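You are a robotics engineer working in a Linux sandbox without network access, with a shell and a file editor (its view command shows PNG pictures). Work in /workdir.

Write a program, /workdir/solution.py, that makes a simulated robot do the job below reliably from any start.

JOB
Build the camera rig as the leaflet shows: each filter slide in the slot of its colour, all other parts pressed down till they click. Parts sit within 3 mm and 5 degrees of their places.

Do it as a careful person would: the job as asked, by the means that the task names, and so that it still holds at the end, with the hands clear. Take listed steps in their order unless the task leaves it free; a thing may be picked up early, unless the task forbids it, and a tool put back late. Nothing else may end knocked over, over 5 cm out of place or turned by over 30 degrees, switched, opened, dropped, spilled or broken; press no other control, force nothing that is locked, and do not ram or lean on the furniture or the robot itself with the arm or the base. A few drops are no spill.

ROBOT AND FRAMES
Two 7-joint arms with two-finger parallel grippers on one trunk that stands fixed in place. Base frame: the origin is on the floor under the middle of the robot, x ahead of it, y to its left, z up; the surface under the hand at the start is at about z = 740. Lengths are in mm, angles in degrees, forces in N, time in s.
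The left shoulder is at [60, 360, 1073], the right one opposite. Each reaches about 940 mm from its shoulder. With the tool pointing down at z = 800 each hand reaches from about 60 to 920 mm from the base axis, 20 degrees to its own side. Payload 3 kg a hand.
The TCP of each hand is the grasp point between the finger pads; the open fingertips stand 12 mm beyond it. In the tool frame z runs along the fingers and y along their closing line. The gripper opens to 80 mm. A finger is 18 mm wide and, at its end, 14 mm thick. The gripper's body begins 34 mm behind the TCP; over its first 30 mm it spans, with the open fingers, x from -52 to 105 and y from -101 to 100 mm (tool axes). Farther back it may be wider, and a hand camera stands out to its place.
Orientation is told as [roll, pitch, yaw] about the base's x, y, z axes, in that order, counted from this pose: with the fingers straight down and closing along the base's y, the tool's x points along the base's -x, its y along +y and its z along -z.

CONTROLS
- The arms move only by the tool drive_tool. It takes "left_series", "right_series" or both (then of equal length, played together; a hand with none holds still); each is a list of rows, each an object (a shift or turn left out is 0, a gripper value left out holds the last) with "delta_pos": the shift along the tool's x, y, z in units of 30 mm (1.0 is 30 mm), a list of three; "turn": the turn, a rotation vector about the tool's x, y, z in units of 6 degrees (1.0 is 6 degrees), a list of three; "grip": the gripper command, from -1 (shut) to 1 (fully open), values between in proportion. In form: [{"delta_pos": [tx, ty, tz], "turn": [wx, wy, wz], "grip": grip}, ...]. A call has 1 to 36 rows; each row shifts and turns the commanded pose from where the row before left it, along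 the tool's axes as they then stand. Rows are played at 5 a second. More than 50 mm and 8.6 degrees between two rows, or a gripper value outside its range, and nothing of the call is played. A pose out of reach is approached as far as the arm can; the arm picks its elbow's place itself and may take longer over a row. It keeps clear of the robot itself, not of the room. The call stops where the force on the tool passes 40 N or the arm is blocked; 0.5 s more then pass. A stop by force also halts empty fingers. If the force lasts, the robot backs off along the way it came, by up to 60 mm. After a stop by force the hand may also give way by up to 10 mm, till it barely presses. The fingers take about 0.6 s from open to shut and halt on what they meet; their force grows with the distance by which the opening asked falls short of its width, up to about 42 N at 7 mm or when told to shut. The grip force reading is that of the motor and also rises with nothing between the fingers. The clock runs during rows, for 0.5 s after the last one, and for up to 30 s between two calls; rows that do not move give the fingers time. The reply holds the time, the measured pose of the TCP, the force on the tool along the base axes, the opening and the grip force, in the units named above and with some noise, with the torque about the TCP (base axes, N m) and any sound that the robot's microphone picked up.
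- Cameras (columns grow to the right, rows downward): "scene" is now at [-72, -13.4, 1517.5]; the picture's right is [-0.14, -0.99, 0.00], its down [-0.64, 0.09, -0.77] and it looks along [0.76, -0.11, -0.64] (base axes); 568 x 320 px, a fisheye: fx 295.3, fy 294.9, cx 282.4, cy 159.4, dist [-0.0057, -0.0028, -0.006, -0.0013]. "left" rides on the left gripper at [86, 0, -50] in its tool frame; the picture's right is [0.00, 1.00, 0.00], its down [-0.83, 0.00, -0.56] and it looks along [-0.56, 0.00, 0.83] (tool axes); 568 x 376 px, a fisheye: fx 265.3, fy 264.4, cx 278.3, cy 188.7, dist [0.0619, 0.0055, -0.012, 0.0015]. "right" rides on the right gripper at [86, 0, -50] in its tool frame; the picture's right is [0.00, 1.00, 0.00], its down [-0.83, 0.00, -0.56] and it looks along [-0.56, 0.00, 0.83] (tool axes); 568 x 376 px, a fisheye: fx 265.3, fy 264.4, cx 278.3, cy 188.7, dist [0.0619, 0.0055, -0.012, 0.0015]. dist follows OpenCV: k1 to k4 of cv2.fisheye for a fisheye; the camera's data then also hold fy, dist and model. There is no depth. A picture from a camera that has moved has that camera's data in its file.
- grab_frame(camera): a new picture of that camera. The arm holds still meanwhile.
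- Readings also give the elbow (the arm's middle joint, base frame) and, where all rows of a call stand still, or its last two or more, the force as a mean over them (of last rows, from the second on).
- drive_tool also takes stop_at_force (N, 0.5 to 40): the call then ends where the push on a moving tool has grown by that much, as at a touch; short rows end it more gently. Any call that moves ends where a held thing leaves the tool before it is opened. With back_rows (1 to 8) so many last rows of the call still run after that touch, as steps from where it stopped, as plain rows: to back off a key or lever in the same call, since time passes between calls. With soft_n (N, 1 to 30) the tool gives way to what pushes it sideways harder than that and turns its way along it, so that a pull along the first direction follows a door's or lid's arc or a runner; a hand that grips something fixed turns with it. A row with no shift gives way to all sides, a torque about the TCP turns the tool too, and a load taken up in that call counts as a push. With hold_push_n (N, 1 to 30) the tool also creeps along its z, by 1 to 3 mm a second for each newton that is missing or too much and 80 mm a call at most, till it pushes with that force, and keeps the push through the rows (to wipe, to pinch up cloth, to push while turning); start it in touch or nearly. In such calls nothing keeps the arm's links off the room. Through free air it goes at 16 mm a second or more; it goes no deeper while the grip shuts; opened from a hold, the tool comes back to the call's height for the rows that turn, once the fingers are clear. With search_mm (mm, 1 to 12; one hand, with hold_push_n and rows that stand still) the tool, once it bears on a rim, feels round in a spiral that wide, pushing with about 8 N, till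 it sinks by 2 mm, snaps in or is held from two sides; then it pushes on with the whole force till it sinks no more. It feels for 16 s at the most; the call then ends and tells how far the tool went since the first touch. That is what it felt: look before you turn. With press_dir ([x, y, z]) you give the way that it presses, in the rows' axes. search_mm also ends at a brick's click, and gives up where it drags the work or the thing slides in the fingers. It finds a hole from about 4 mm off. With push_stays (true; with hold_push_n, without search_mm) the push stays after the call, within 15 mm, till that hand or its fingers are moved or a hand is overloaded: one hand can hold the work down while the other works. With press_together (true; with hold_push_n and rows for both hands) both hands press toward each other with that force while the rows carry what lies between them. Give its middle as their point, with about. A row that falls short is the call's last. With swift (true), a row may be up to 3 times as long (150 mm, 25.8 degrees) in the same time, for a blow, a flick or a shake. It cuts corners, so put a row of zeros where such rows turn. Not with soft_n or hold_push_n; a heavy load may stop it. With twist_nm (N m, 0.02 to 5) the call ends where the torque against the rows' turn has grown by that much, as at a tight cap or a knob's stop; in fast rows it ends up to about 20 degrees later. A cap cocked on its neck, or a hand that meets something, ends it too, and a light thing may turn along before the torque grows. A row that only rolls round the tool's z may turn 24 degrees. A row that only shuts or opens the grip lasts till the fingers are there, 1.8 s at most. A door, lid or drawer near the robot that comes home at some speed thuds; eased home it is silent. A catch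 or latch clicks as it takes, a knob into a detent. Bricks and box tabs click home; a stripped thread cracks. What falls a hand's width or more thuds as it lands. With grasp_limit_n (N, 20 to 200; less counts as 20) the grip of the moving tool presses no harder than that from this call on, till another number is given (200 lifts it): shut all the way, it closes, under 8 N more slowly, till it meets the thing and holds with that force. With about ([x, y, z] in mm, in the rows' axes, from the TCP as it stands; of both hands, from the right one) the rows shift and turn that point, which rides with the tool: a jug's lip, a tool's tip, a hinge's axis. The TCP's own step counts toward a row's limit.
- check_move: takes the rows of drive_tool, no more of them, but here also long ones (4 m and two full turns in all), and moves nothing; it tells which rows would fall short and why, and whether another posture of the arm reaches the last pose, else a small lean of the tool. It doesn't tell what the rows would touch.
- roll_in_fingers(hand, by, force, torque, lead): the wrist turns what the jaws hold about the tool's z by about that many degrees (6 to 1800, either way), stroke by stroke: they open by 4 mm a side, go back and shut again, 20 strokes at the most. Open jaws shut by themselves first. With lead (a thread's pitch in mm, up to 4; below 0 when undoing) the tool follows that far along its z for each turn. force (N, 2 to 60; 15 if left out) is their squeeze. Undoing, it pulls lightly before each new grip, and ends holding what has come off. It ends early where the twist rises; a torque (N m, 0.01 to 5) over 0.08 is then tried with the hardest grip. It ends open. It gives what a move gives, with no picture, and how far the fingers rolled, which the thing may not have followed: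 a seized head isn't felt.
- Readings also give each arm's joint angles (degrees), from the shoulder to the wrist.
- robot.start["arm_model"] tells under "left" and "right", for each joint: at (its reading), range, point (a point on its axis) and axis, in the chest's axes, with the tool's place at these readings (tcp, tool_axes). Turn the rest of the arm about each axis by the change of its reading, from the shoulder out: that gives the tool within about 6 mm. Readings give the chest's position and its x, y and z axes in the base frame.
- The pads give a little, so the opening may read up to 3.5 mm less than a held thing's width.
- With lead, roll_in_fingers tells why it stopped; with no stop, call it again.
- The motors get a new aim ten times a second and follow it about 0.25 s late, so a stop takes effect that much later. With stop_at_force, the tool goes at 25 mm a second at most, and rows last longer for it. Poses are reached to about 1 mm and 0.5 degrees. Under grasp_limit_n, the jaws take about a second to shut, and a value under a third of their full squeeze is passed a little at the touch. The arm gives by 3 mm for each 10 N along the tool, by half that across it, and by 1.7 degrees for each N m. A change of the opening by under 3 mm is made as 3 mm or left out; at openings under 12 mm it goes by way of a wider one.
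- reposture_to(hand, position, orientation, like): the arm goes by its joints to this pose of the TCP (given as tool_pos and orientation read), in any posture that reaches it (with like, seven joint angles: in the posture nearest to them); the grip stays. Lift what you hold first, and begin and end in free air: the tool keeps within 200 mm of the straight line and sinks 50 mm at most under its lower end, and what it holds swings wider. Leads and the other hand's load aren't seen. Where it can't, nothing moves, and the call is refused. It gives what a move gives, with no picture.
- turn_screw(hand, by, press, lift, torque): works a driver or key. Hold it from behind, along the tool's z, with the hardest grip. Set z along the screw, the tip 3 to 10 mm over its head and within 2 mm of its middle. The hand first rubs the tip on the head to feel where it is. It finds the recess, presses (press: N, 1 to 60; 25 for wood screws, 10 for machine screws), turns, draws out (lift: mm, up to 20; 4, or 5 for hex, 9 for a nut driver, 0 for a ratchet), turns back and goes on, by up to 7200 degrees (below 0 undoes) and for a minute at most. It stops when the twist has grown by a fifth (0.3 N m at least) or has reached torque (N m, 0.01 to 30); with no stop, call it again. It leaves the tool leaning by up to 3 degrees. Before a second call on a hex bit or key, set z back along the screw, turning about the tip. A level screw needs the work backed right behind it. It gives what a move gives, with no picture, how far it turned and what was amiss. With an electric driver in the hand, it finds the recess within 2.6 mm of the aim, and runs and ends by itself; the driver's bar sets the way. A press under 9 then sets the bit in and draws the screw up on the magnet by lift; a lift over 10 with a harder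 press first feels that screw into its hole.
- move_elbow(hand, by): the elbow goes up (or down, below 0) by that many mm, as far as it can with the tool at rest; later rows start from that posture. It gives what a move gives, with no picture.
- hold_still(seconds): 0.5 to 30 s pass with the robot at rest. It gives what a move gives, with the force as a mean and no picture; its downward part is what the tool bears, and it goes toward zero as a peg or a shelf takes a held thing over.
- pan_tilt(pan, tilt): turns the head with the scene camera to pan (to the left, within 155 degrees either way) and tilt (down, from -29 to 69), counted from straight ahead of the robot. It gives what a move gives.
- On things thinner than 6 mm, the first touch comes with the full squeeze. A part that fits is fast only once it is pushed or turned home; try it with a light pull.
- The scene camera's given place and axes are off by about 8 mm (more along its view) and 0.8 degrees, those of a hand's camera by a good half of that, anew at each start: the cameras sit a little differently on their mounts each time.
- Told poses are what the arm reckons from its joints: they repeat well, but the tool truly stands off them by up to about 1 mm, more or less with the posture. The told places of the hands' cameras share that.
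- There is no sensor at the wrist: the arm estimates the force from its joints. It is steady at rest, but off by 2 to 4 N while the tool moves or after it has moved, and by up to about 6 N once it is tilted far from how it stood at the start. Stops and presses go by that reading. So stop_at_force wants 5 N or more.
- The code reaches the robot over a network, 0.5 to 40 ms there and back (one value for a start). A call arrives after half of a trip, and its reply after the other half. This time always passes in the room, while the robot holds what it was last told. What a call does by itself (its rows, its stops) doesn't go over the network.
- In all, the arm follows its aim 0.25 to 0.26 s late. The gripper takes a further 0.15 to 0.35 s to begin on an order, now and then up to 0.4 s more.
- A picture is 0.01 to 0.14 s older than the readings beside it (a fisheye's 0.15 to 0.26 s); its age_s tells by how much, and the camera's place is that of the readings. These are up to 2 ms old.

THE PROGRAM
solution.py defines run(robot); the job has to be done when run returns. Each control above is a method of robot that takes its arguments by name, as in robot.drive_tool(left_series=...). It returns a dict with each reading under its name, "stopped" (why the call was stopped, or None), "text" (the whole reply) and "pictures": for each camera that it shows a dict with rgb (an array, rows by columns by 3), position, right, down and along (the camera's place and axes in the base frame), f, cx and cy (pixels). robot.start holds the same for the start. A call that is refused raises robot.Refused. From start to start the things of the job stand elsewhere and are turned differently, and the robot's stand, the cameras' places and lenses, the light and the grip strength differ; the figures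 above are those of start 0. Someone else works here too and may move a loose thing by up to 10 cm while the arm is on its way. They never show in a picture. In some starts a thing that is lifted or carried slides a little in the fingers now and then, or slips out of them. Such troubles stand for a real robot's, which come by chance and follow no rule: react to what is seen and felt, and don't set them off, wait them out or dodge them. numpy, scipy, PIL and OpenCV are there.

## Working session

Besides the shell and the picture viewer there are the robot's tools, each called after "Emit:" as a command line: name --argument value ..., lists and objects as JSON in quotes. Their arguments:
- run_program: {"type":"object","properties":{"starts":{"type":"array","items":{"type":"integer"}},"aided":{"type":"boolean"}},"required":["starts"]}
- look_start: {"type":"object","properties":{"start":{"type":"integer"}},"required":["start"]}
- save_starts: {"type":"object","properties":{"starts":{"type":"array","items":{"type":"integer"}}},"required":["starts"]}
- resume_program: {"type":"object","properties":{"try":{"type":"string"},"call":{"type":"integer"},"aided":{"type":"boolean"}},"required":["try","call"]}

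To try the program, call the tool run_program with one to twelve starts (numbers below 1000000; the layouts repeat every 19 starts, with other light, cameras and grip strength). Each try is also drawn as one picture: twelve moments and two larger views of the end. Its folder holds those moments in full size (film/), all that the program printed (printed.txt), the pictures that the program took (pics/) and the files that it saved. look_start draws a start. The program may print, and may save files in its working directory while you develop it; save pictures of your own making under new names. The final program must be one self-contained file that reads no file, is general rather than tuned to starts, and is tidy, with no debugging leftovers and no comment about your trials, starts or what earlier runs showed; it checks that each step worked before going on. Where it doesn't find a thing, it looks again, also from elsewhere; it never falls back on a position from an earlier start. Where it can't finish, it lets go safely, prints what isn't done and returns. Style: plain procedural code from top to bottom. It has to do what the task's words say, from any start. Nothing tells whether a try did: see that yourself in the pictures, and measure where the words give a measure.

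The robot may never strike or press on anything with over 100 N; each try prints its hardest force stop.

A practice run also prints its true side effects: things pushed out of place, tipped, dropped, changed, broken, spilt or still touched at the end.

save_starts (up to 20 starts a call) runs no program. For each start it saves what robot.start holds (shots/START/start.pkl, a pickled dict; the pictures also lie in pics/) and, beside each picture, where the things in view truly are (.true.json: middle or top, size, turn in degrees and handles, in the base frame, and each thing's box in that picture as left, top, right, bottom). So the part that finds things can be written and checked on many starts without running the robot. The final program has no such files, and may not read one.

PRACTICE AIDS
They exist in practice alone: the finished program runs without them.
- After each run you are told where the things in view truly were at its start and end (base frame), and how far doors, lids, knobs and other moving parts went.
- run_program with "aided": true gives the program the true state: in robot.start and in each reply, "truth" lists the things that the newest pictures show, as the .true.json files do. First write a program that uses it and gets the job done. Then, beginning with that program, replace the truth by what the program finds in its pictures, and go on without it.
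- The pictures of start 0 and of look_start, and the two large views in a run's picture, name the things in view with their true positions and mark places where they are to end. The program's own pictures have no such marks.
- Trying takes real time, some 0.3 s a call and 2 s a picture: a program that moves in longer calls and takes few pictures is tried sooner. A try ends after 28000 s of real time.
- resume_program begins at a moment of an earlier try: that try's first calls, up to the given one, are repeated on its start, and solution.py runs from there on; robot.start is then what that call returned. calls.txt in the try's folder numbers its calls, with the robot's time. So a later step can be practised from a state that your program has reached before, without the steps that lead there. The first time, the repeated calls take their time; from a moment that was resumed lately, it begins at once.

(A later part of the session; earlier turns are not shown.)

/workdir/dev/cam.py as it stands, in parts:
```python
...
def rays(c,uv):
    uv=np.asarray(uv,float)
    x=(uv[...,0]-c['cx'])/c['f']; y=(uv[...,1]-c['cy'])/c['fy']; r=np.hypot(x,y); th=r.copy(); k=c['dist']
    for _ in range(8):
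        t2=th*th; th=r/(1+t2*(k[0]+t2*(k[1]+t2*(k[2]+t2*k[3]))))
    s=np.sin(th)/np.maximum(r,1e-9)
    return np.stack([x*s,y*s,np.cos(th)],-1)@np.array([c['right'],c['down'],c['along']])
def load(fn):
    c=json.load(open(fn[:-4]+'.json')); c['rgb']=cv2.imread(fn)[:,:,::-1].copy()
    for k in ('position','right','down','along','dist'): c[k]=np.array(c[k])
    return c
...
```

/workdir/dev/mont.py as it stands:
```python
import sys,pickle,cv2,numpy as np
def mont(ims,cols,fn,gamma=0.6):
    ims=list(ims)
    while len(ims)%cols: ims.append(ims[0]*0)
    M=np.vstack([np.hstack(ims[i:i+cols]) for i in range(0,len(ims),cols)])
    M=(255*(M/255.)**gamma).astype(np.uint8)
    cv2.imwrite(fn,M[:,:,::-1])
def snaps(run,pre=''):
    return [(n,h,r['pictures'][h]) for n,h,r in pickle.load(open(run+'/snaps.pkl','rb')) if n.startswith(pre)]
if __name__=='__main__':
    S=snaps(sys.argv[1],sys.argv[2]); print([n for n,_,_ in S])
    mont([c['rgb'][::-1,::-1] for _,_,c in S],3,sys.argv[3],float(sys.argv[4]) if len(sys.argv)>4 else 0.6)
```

View /workdir/dev/a.png

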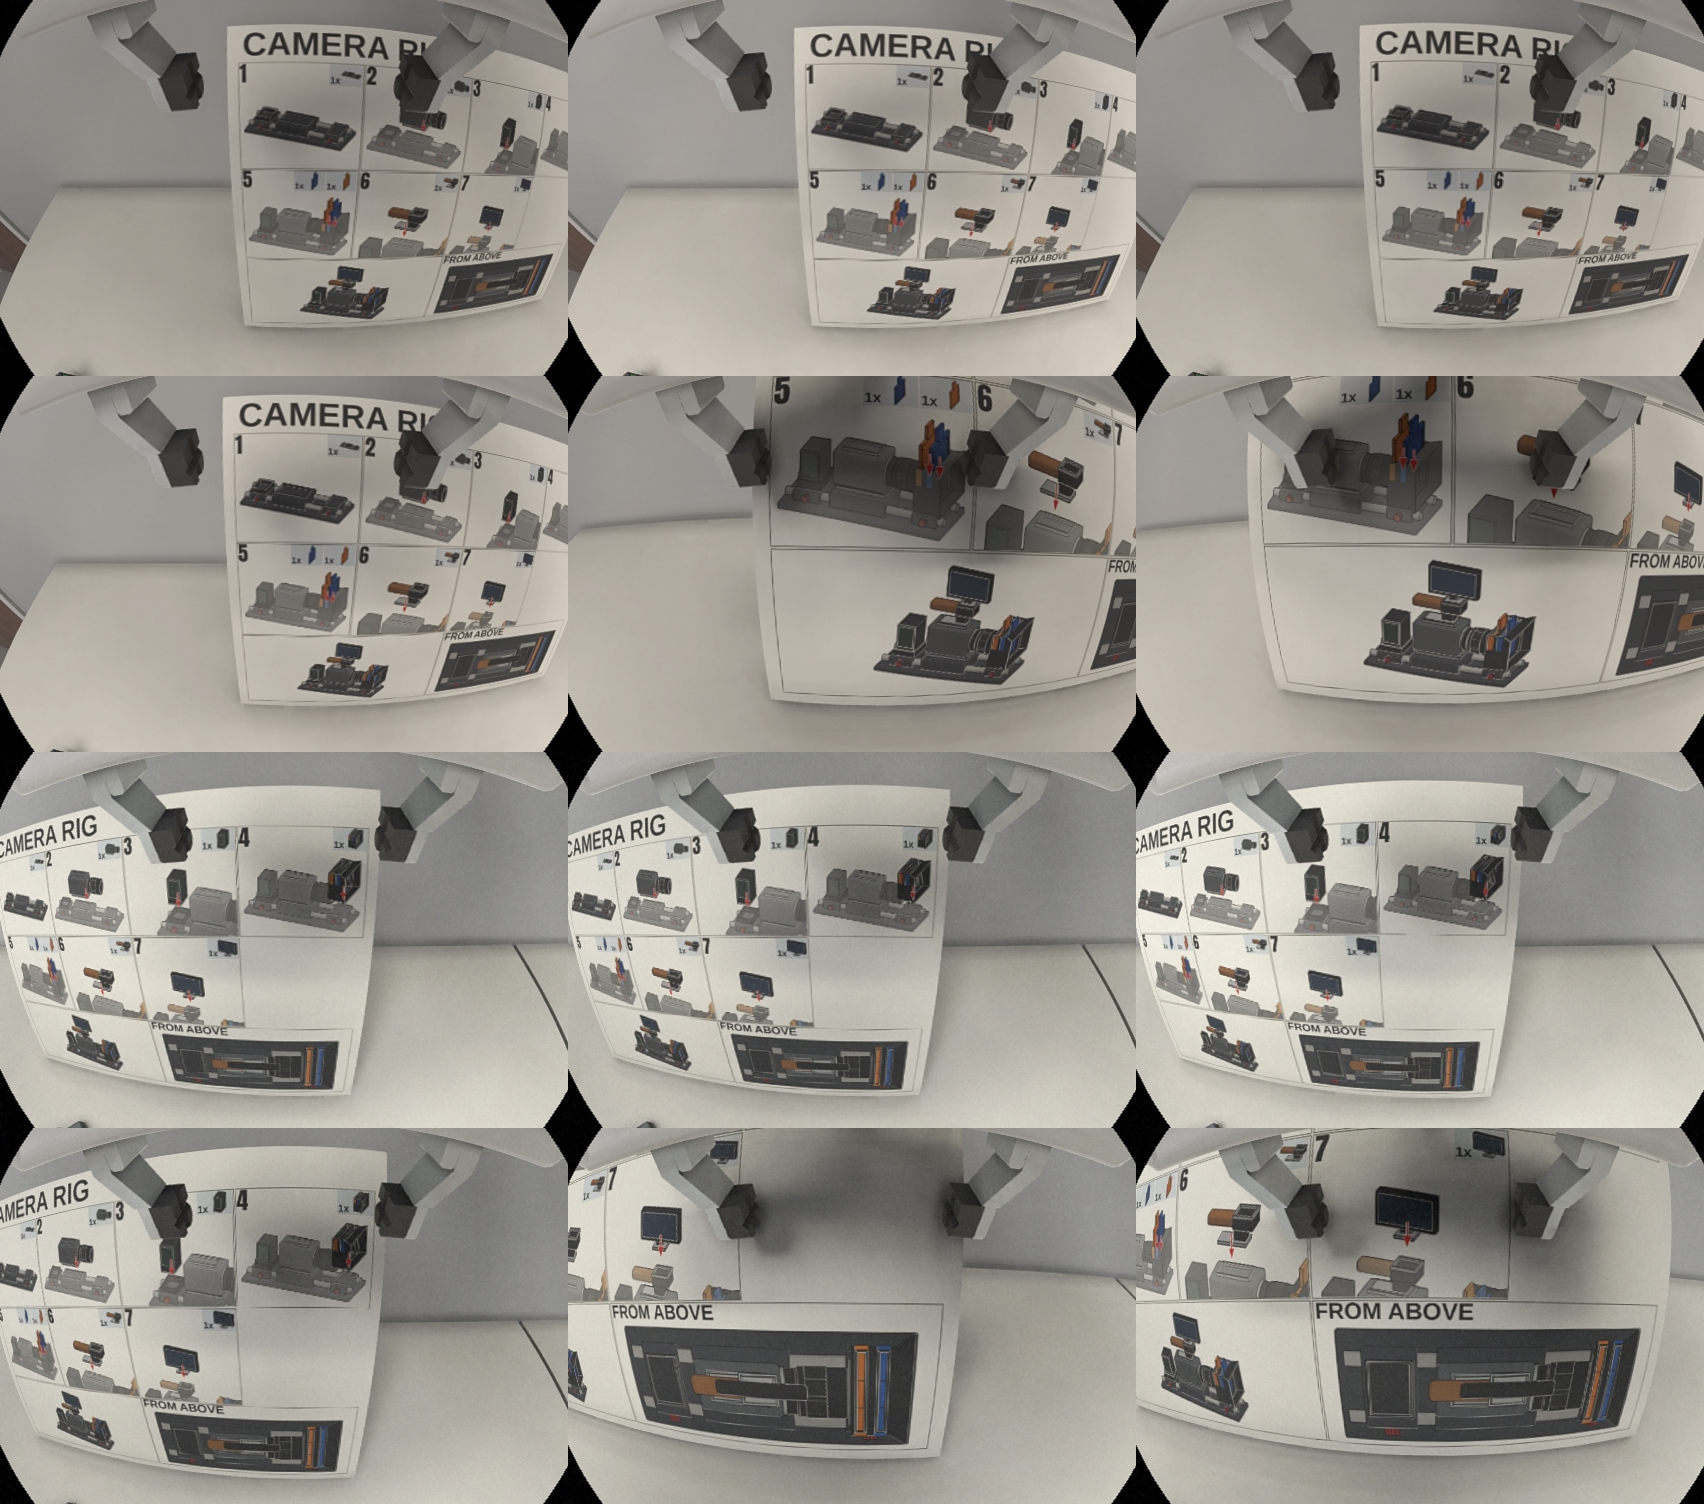

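View /workdir/dev/b.png

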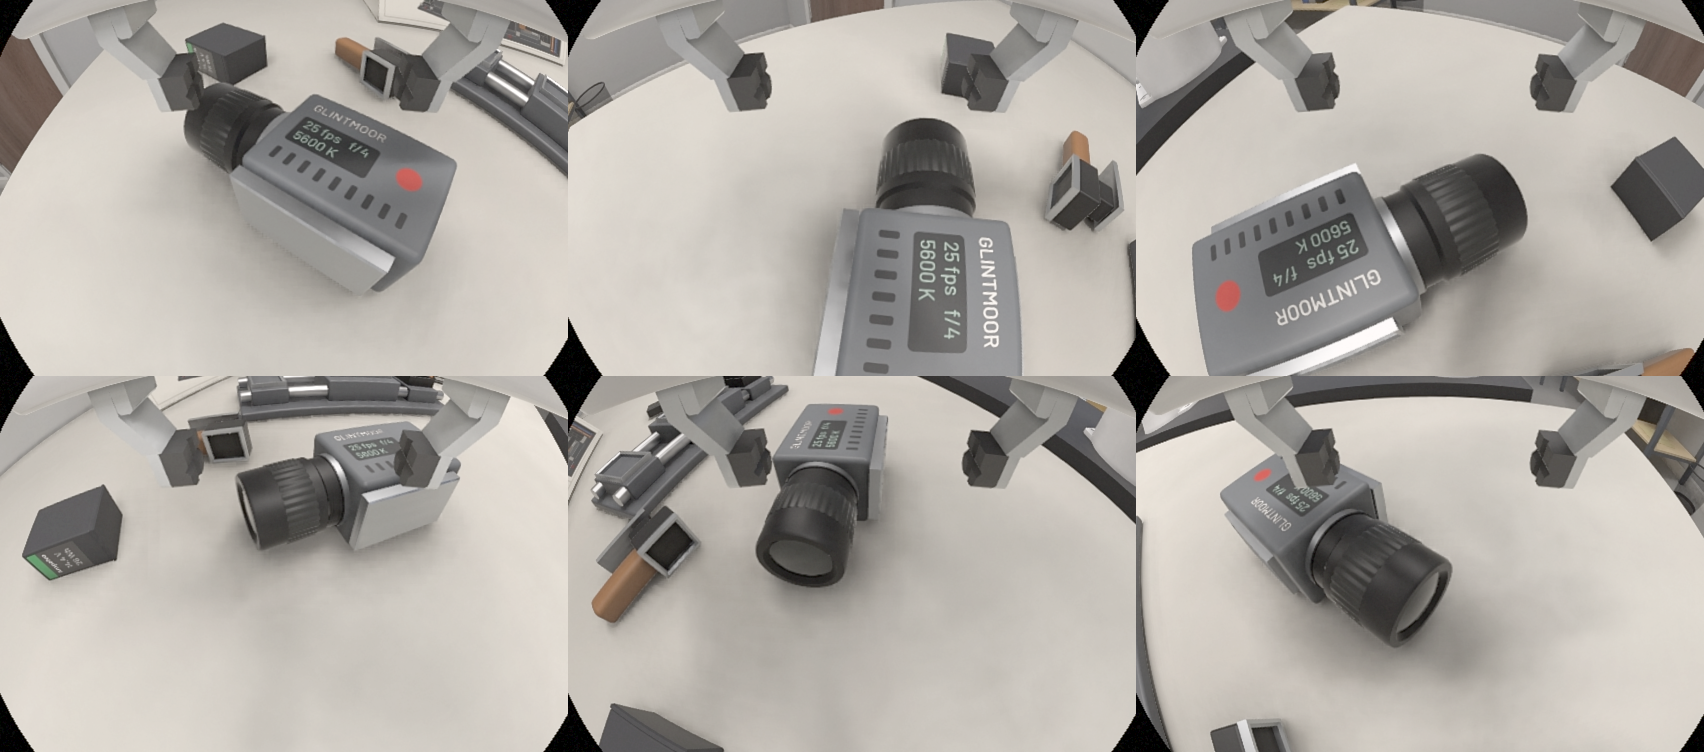

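View /workdir/dev/c.png

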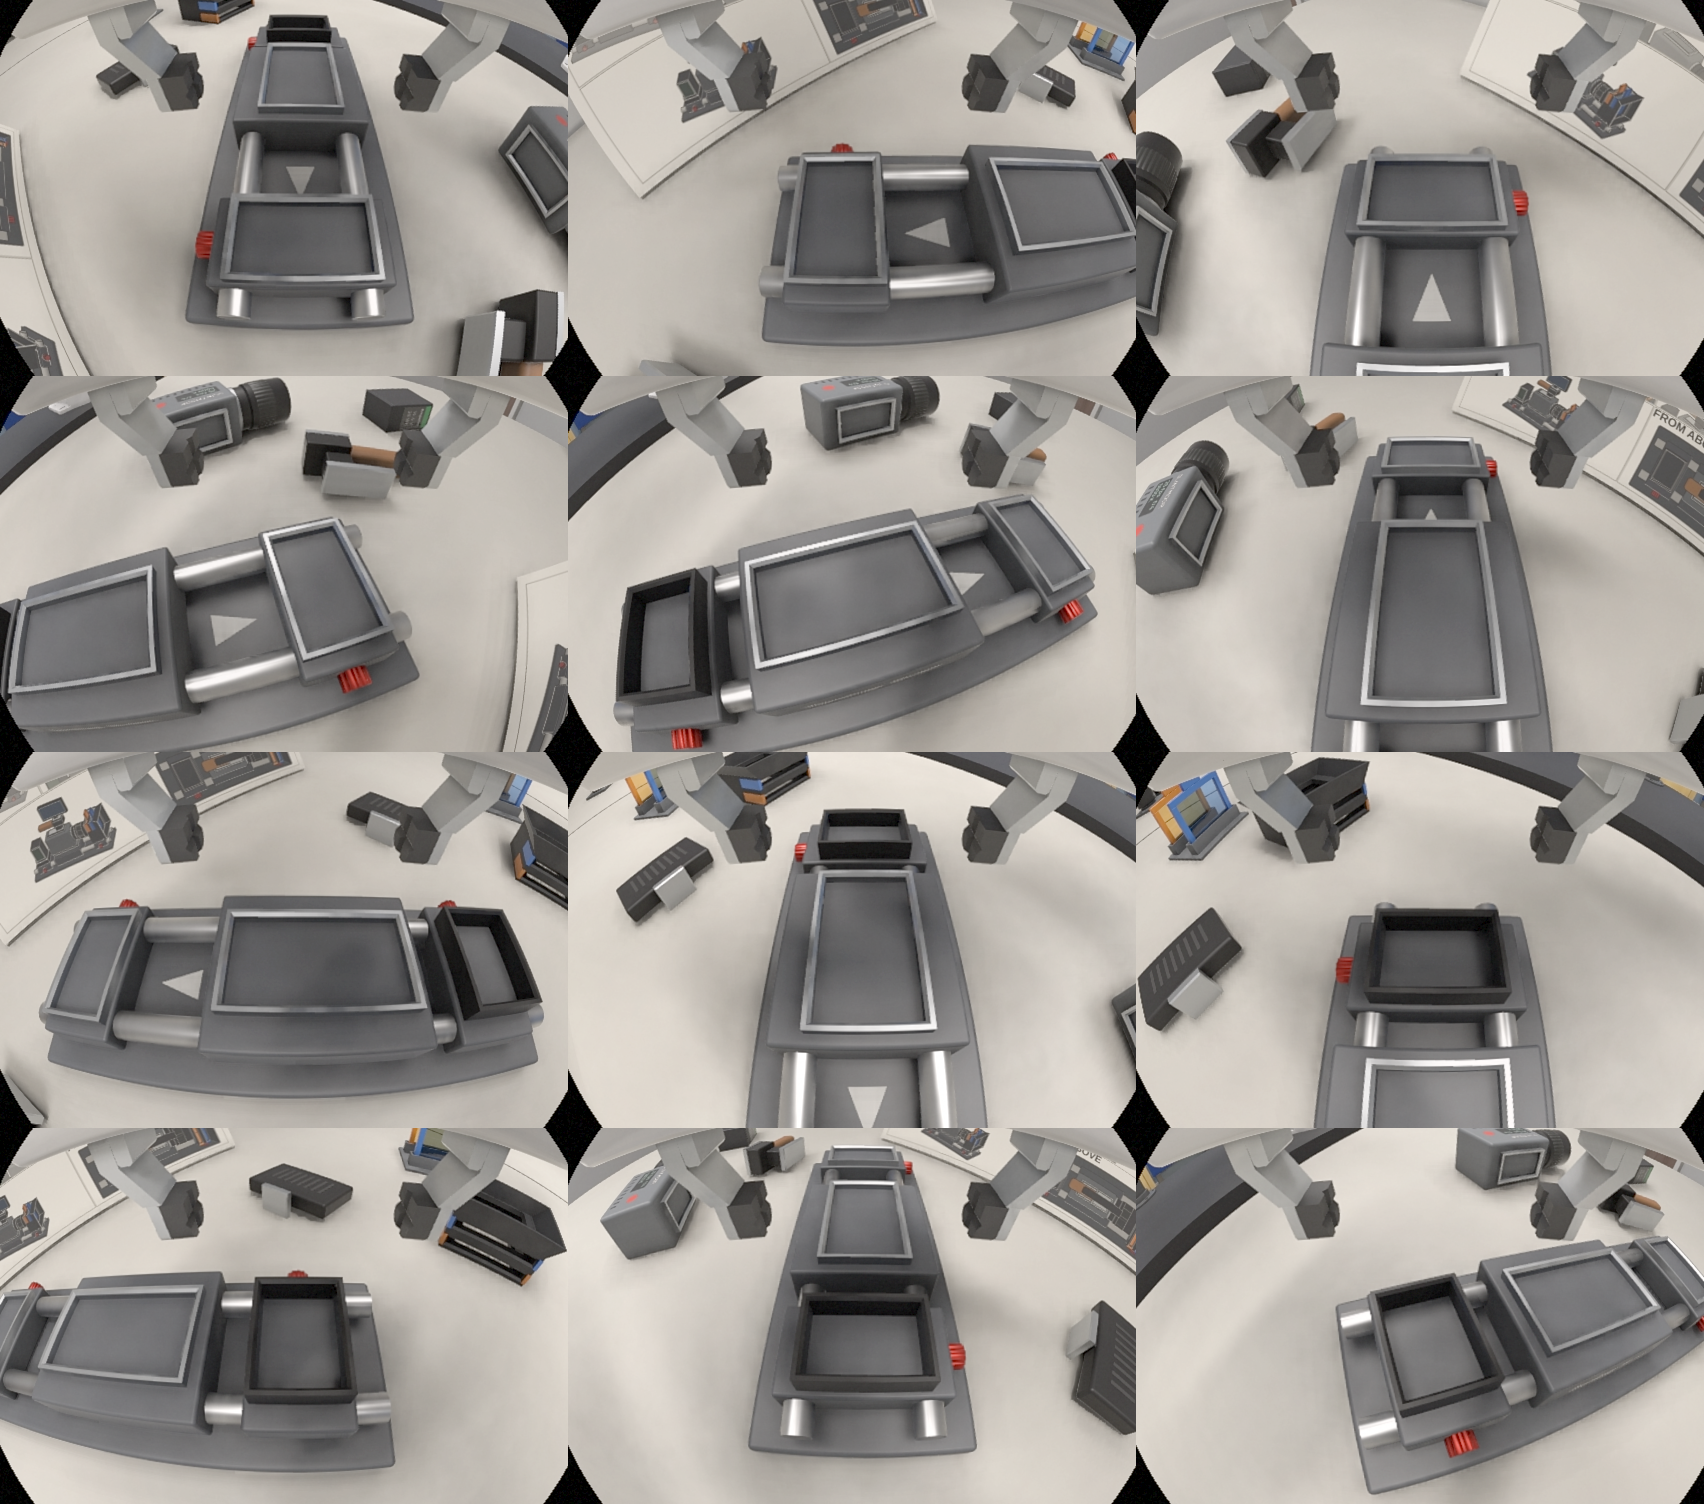

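```bash
cd /workdir; R=runs/004_start3; python3 - <<'E'
import sys; sys.path.insert(0,'dev')
from mont import *
R='runs/004_start3'
f=lambda *pp:[c['rgb'][::-1,::-1] for p in pp for _,_,c in snaps(R,p)]
mont(f('block','carry'),3,'dev/a.png',0.55)
mont(f('field','matte'),3,'dev/b.png',0.5)
mont(f('slot'),3,'dev/c.png',0.6)
E
```

```text
(no output)
```

View /workdir/dev/a.png

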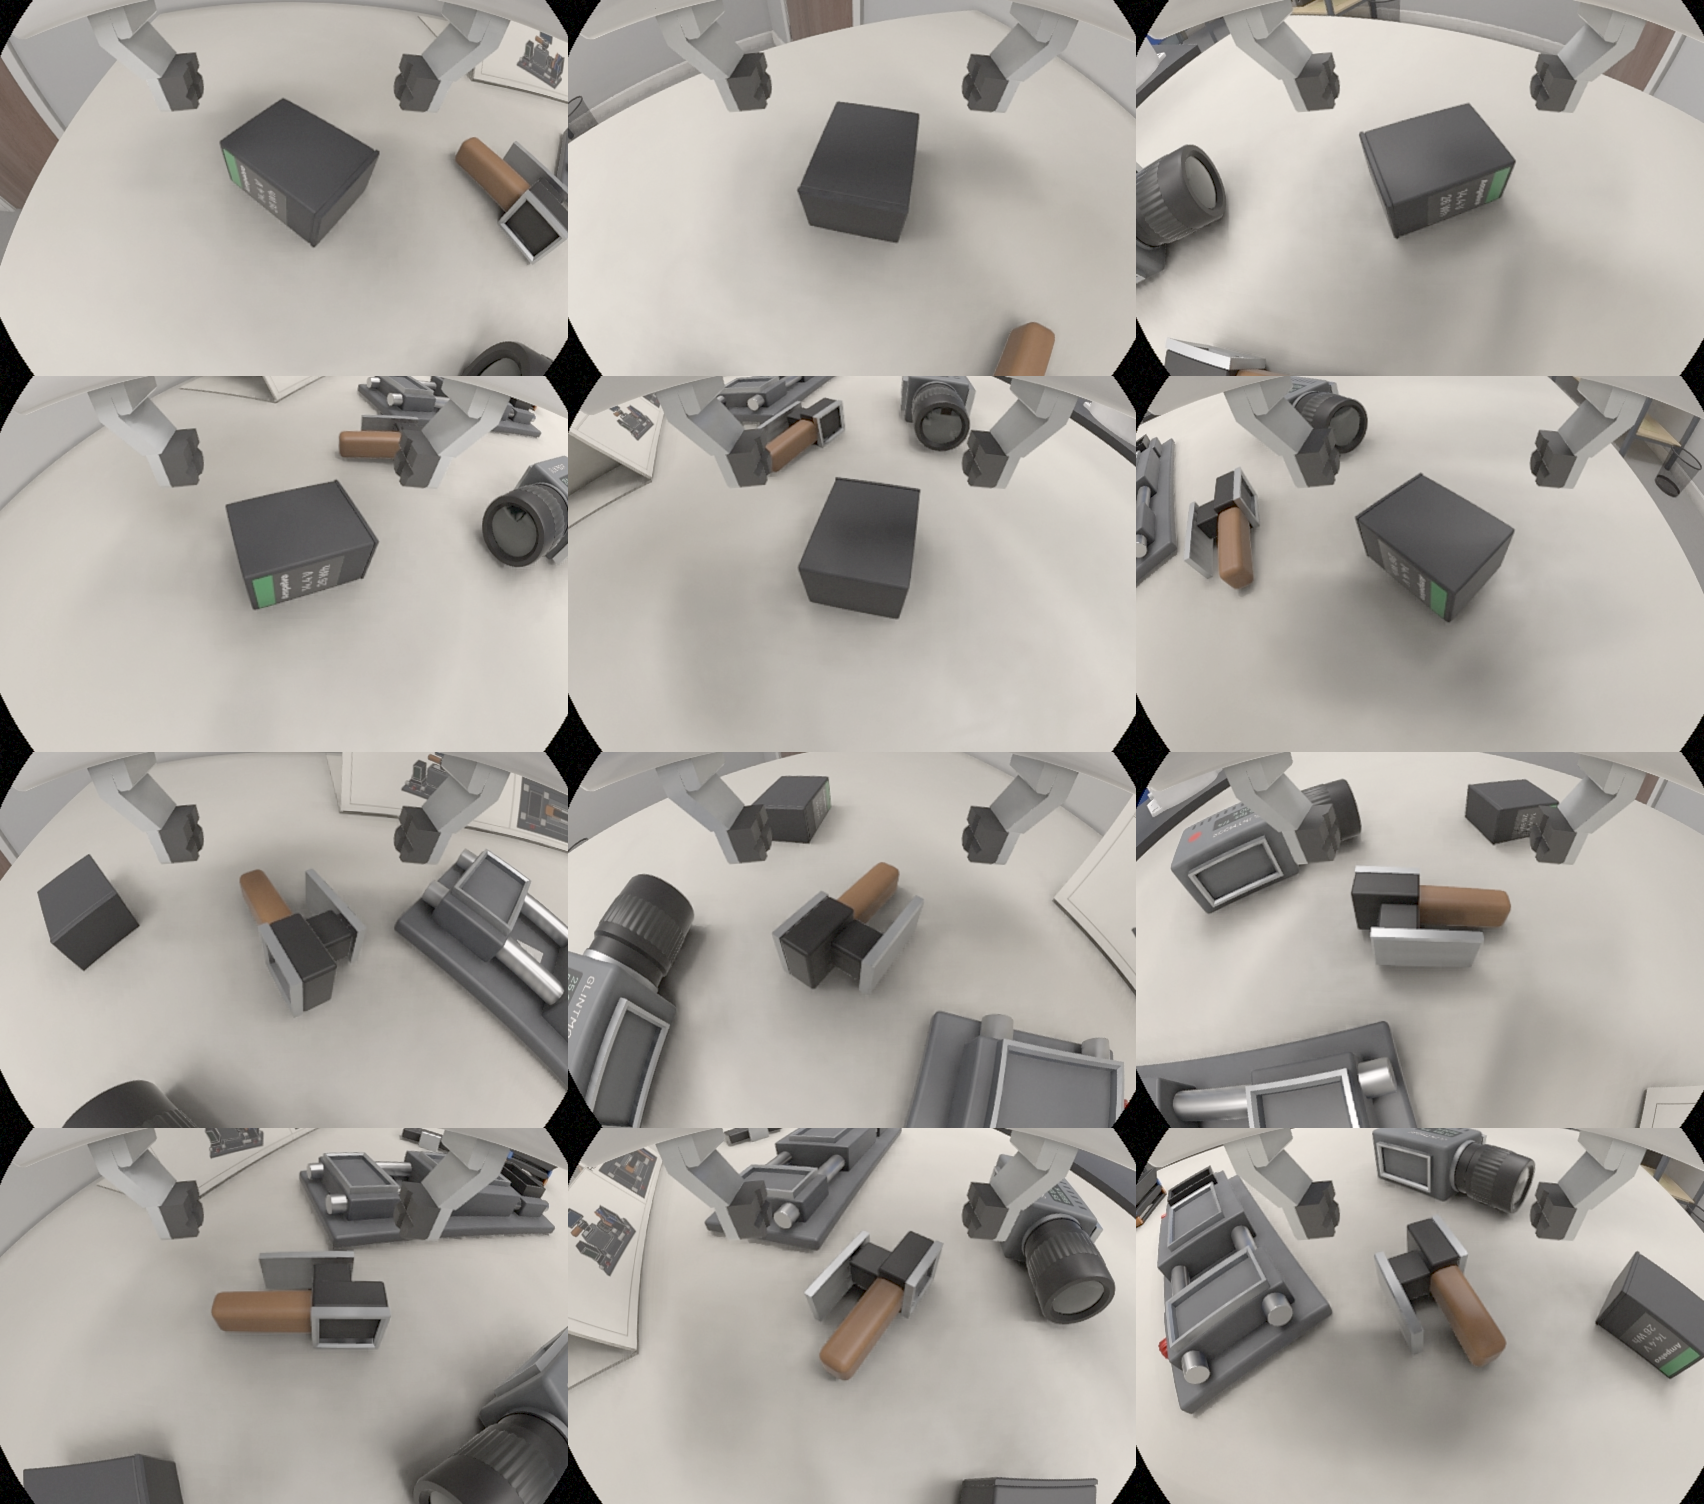

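View /workdir/dev/b.png

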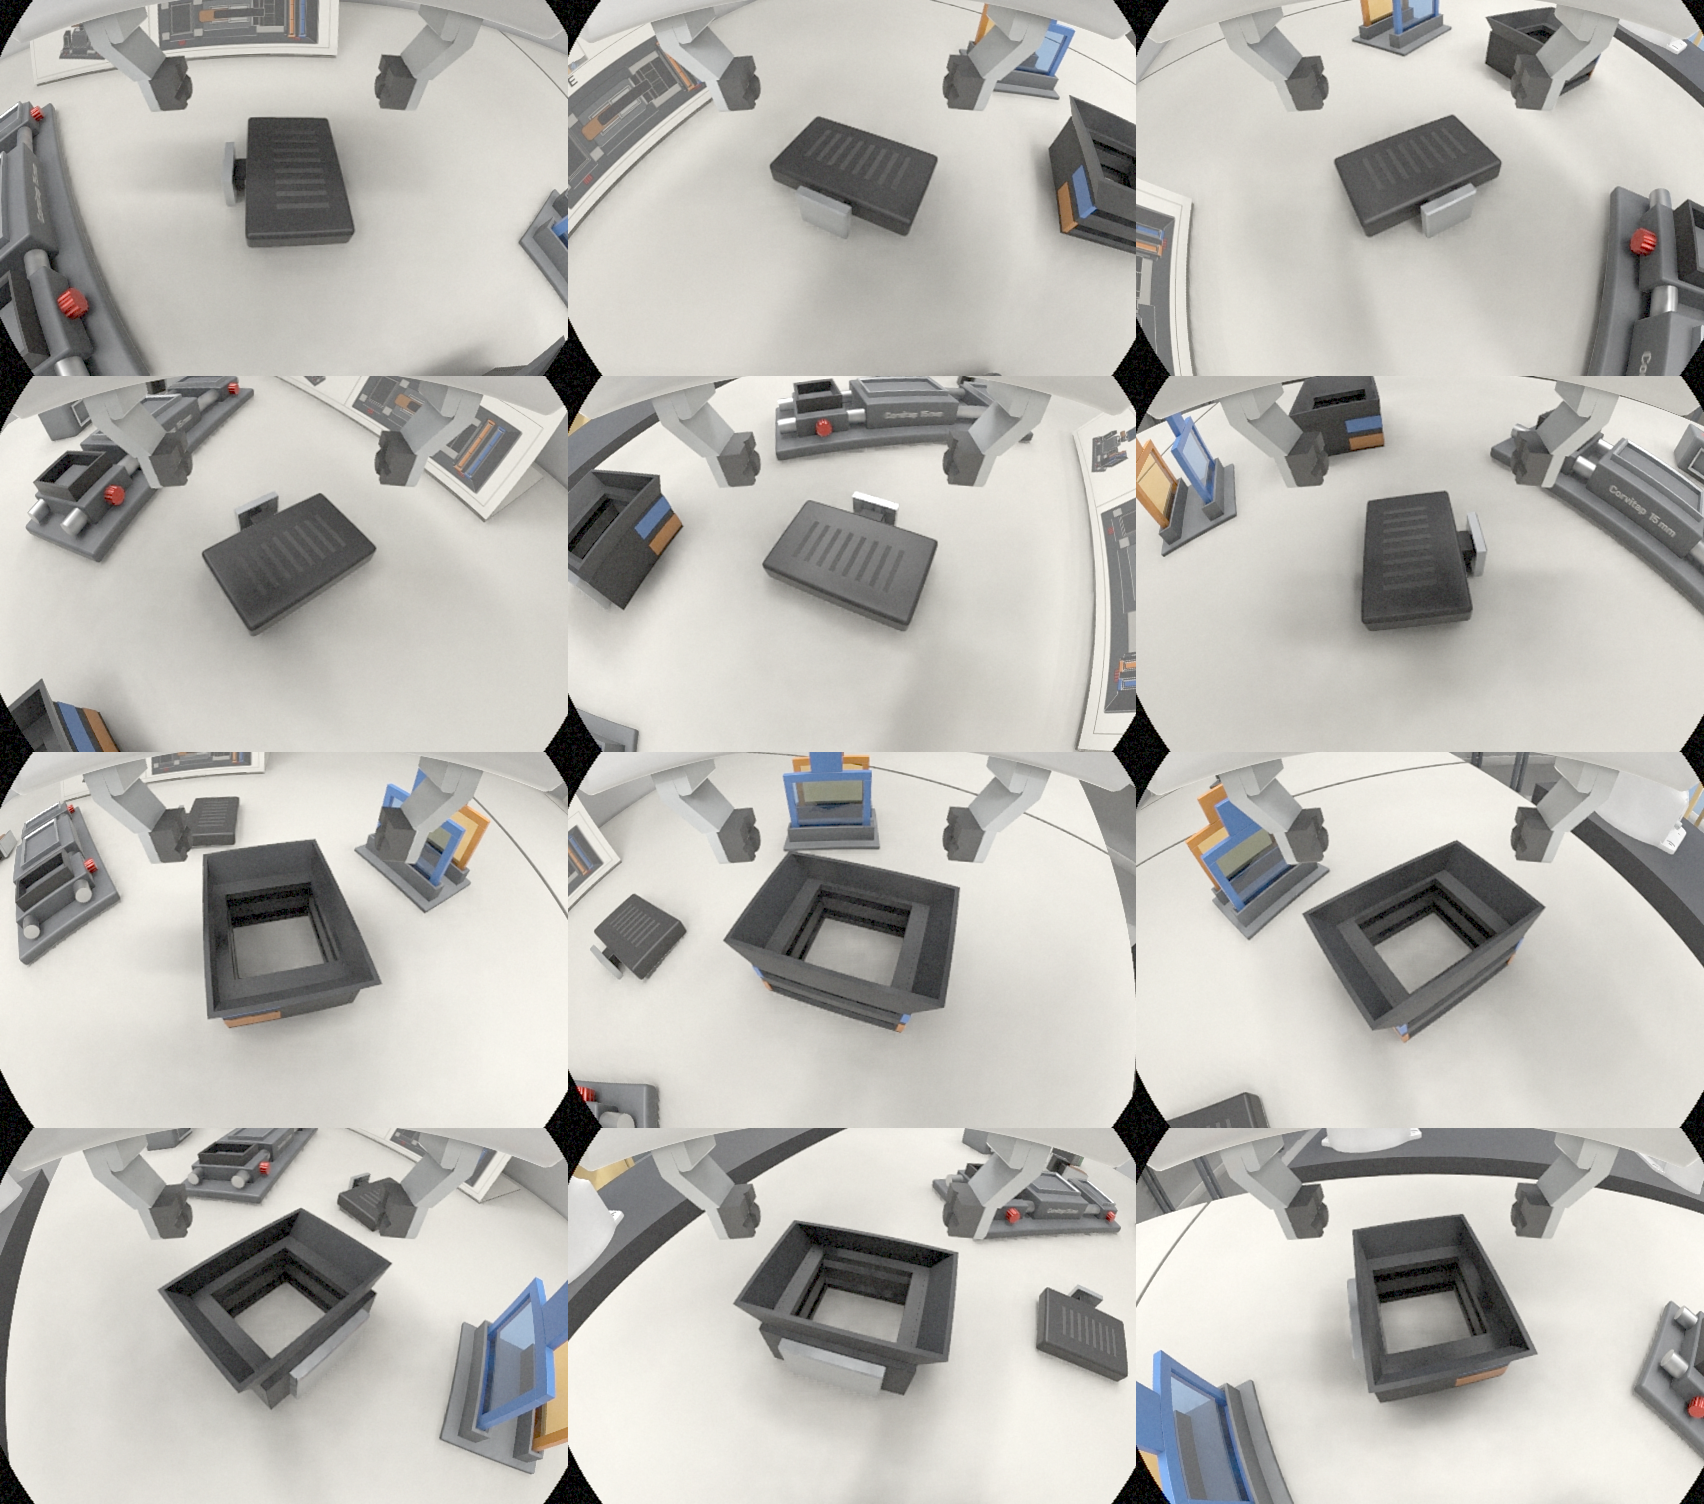

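View /workdir/dev/c.png

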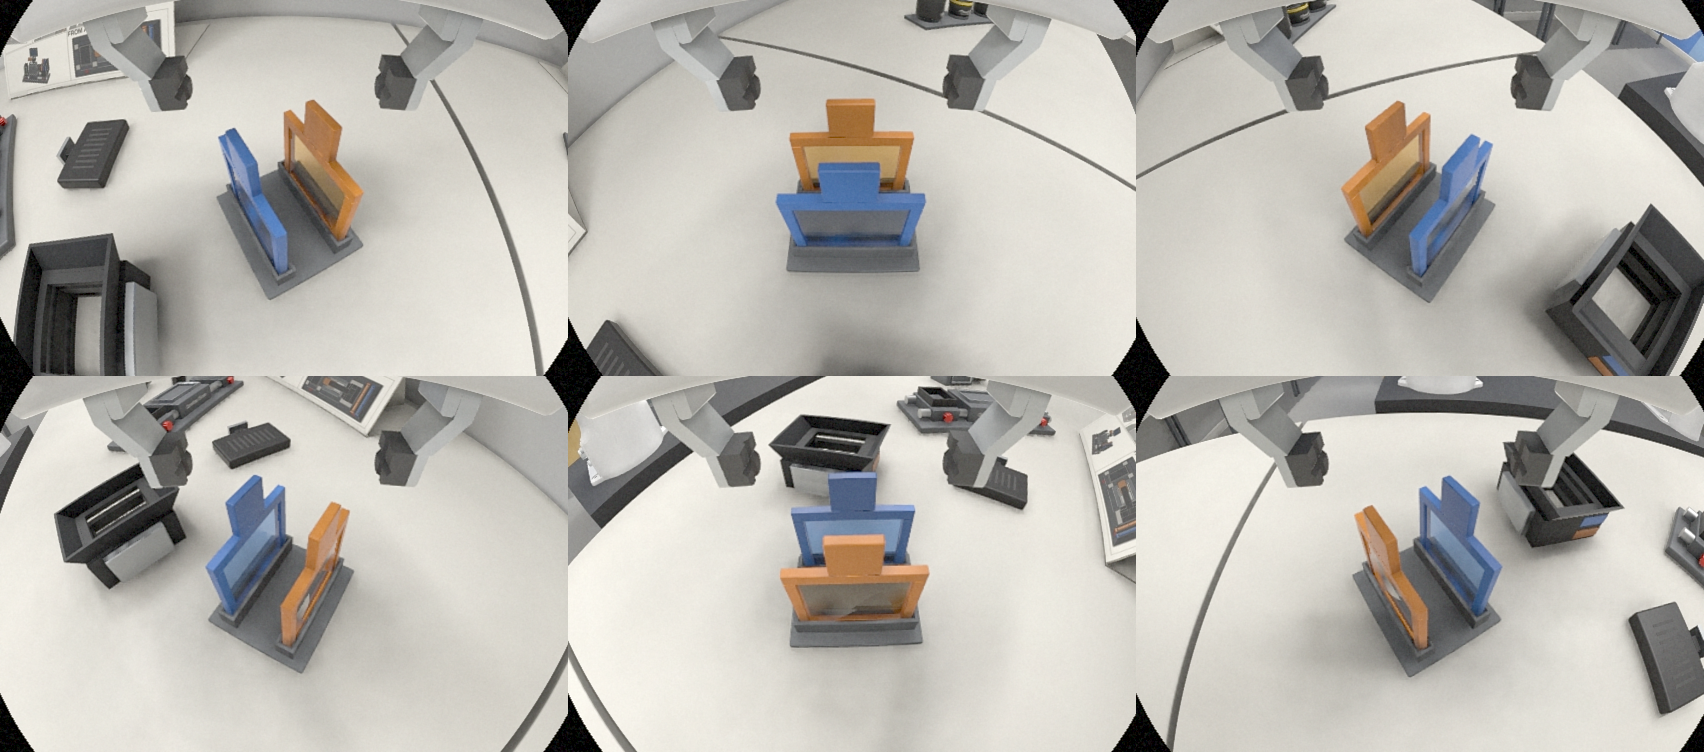

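```bash
cd /workdir; cat > dev/sift_ba.py <<'E'
import sys; sys.path.insert(0,'dev')
from mont import *; from cam import *
from scipy.optimize import least_squares
from scipy.spatial.transform import Rotation as Rot
def adj(c,x):
    C=np.array([c['right'],c['down'],c['along']]).T
    C=Rot.from_matrix(C).as_matrix()
    d=dict(c); d['position']=c['position']+C@x[:3]; C=C@Rot.from_rotvec(np.radians(x[3:6])).as_matrix()
    d['right'],d['down'],d['along']=C.T
    if len(x)>6: d['f']=c['f']*(1+x[6]/100); d['fy']=c['fy']*(1+x[6]/100)
    return d
if __name__=='__main__':
  for hand in ('left','right'):
    S=[(n,c) for n,h,c in snaps(sys.argv[1]) if h==hand and n!='box camera_0']
    sift=cv2.SIFT_create(1500,contrastThreshold=0.02)
    F=[]
    for n,c in S:
        g=cv2.cvtColor(c['rgb'],cv2.COLOR_RGB2GRAY); g=(255*(g/255.)**0.6).astype(np.uint8)
        m=np.zeros_like(g); m[:262]=255; m[:320,205:350]=255
        k,d=sift.detectAndCompute(g,m); F.append((np.array([p.pt for p in k])-0.25,d))
    bf=cv2.BFMatcher(); M=[]
    for i in range(len(S)):
        for j in range(i):
            if np.linalg.norm(S[i][1]['position']-S[j][1]['position'])<20: continue
            mm=[a for a,b in bf.knnMatch(F[i][1],F[j][1],k=2) if a.distance<0.7*b.distance]
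            if len(mm)<3: continue
            M.append((i,j,F[i][0][[a.queryIdx for a in mm]],F[j][0][[a.trainIdx for a in mm]]))
    def res(x,M):
        cs=[adj(c,x) for _,c in S]; out=[]
        for i,j,a,b in M:
            ra,rb=rays(cs[i],a),rays(cs[j],b); t=cs[i]['position']-cs[j]['position']; t/=np.linalg.norm(t)
            na=np.cross(t,ra); nb=np.cross(t,rb)
            out.append(265*(na*rb).sum(1)/np.sqrt((na**2).sum(1)+(nb**2).sum(1)))
        return out
    x=np.zeros(7)
    for thr in (12,5,2):
        r=res(x,M); M2=[(i,j,a[abs(e)<thr],b[abs(e)<thr]) for (i,j,a,b),e in zip(M,r) if (abs(e)<thr).sum()>2]
        w=[min(1,np.sqrt(15/len(m[2]))) for m in M2]
        o=least_squares(lambda x:np.concatenate([e*k for e,k in zip(res(x,M2),w)]+[x/10]),x,loss='soft_l1',f_scale=0.3); x=o.x
        e=np.concatenate(res(x,M2)); print(hand,len(M2),len(e),np.round(x,2),np.median(abs(e)),np.round(np.sqrt(np.diag(np.linalg.inv(o.jac.T@o.jac)))*0.5,2))
E
time python3 dev/sift_ba.py runs/004_start3
python3 - <<'E'
import pickle,numpy as np
for s in range(6):
    d=pickle.load(open(f'shots/{s}/start.pkl','rb'))
    for h in ('left','right'):
        c=d['pictures'][h]; print(s,h,np.round(c['position']-d[h+'_tool_pos'],1),c['right'],c['along'],c['f'],c['fy'],c['cx'],c['cy'],c['dist'],c['rgb'].shape,c['age_s'])
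E
```

```text
left 169 1429 [ 2.06 -0.01  0.89  0.2   0.67  0.03  0.82] 1.614881330371525 [0.09 0.93 1.32 0.07 0.03 0.03 0.16]
left 102 1011 [ 2.84 -0.18  1.52  0.02  0.68 -0.1   0.44] 0.5651357379713321 [0.09 0.94 1.25 0.06 0.03 0.03 0.16]
left 69 757 [ 2.87  0.04  1.39 -0.09  0.7  -0.11  0.09] 0.3376594798710344 [0.09 1.07 1.36 0.07 0.03 0.03 0.17]
right 104 880 [-1.68  3.91 -9.7  -0.26 -0.07 -0.06 -0.74] 1.51773460801008 [0.15 1.66 2.13 0.08 0.03 0.03 0.14]
right 72 663 [-2.16  3.07 -9.52 -0.31 -0.07  0.07 -0.79] 0.9424397092935284 [0.14 1.22 1.64 0.07 0.03 0.04 0.12]
right 38 465 [-2.4   2.56 -9.77 -0.25 -0.03  0.18 -0.38] 0.5892118538560035 [0.2  2.02 2.42 0.09 0.05 0.04 0.16]
0 left [-87.1  -0.5  50.3] [6.0e-04 1.0e+00 2.2e-03] [ 0.5616  0.0015 -0.8274] 265.3 264.4 278.3 188.7 [ 0.0619  0.0055 -0.012   0.0015] (376, 568, 3) 0.165
0 right [-86.1   1.   50.5] [1.0e-04 1.0e+00 2.2e-03] [ 0.5614  0.0017 -0.8275] 265.3 264.4 278.3 188.7 [ 0.0619  0.0055 -0.012   0.0015] (376, 568, 3) 0.202
1 left [-86.5  -1.2  50.4] [0.e+00 1.e+00 2.e-04] [ 5.622e-01  2.000e-04 -8.270e-01] 265.3 264.4 278.3 188.7 [ 0.0619  0.0055 -0.012   0.0015] (376, 568, 3) 0.197
1 right [-87.4   0.4  50.6] [-6.e-04  1.e+00 -3.e-04] [ 0.5621  0.     -0.8271] 265.3 264.4 278.3 188.7 [ 0.0619  0.0055 -0.012   0.0015] (376, 568, 3) 0.218
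2 left [-87.2  -0.4  50.3] [ 0.001   1.     -0.0012] [ 0.5622 -0.0016 -0.827 ] 265.3 264.4 278.3 188.7 [ 0.0619  0.0055 -0.012   0.0015] (376, 568, 3) 0.232
2 right [-86.6   0.9  50.8] [ 7.e-04  1.e+00 -9.e-04] [ 0.5623 -0.0011 -0.8269] 265.3 264.4 278.3 188.7 [ 0.0619  0.0055 -0.012   0.0015] (376, 568, 3) 0.186
3 left [-87.2  -0.1  50.1] [ 5.0e-04  1.0e+00 -2.3e-03] [ 0.5611 -0.0022 -0.8277] 265.3 264.4 278.3 188.7 [ 0.0619  0.0055 -0.012   0.0015] (376, 568, 3) 0.185
3 right [-85.9   0.7  50.9] [-0.0015  1.     -0.0027] [ 0.5618 -0.0013 -0.8273] 265.3 264.4 278.3 188.7 [ 0.0619  0.0055 -0.012   0.0015] (376, 568, 3) 0.229
4 left [-86.3  -0.9  50.2] [-0.0016  1.      0.0012] [ 0.5624  0.0019 -0.8269] 265.3 264.4 278.3 188.7 [ 0.0619  0.0055 -0.012   0.0015] (376, 568, 3) 0.192
4 right [-86.8   0.3  50.7] [8.0e-04 1.0e+00 1.7e-03] [ 0.5624  0.001  -0.8269] 265.3 264.4 278.3 188.7 [ 0.0619  0.0055 -0.012   0.0015] (376, 568, 3) 0.224
5 left [-85.7   0.7  50.6] [ 6.e-04  1.e+00 -1.e-04] [ 5.622e-01 -4.000e-04 -8.270e-01] 265.3 264.4 278.3 188.7 [ 0.0619  0.0055 -0.012   0.0015] (376, 568, 3) 0.206
5 right [-85.4  -0.9  50.6] [-5.e-04  1.e+00  6.e-04] [ 5.630e-01  8.000e-04 -8.264e-01] 265.3 264.4 278.3 188.7 [ 0.0619  0.0055 -0.012   0.0015] (376, 568, 3) 0.204
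real	0m13.187s
user	0m15.184s
sys	0m0.721s
```

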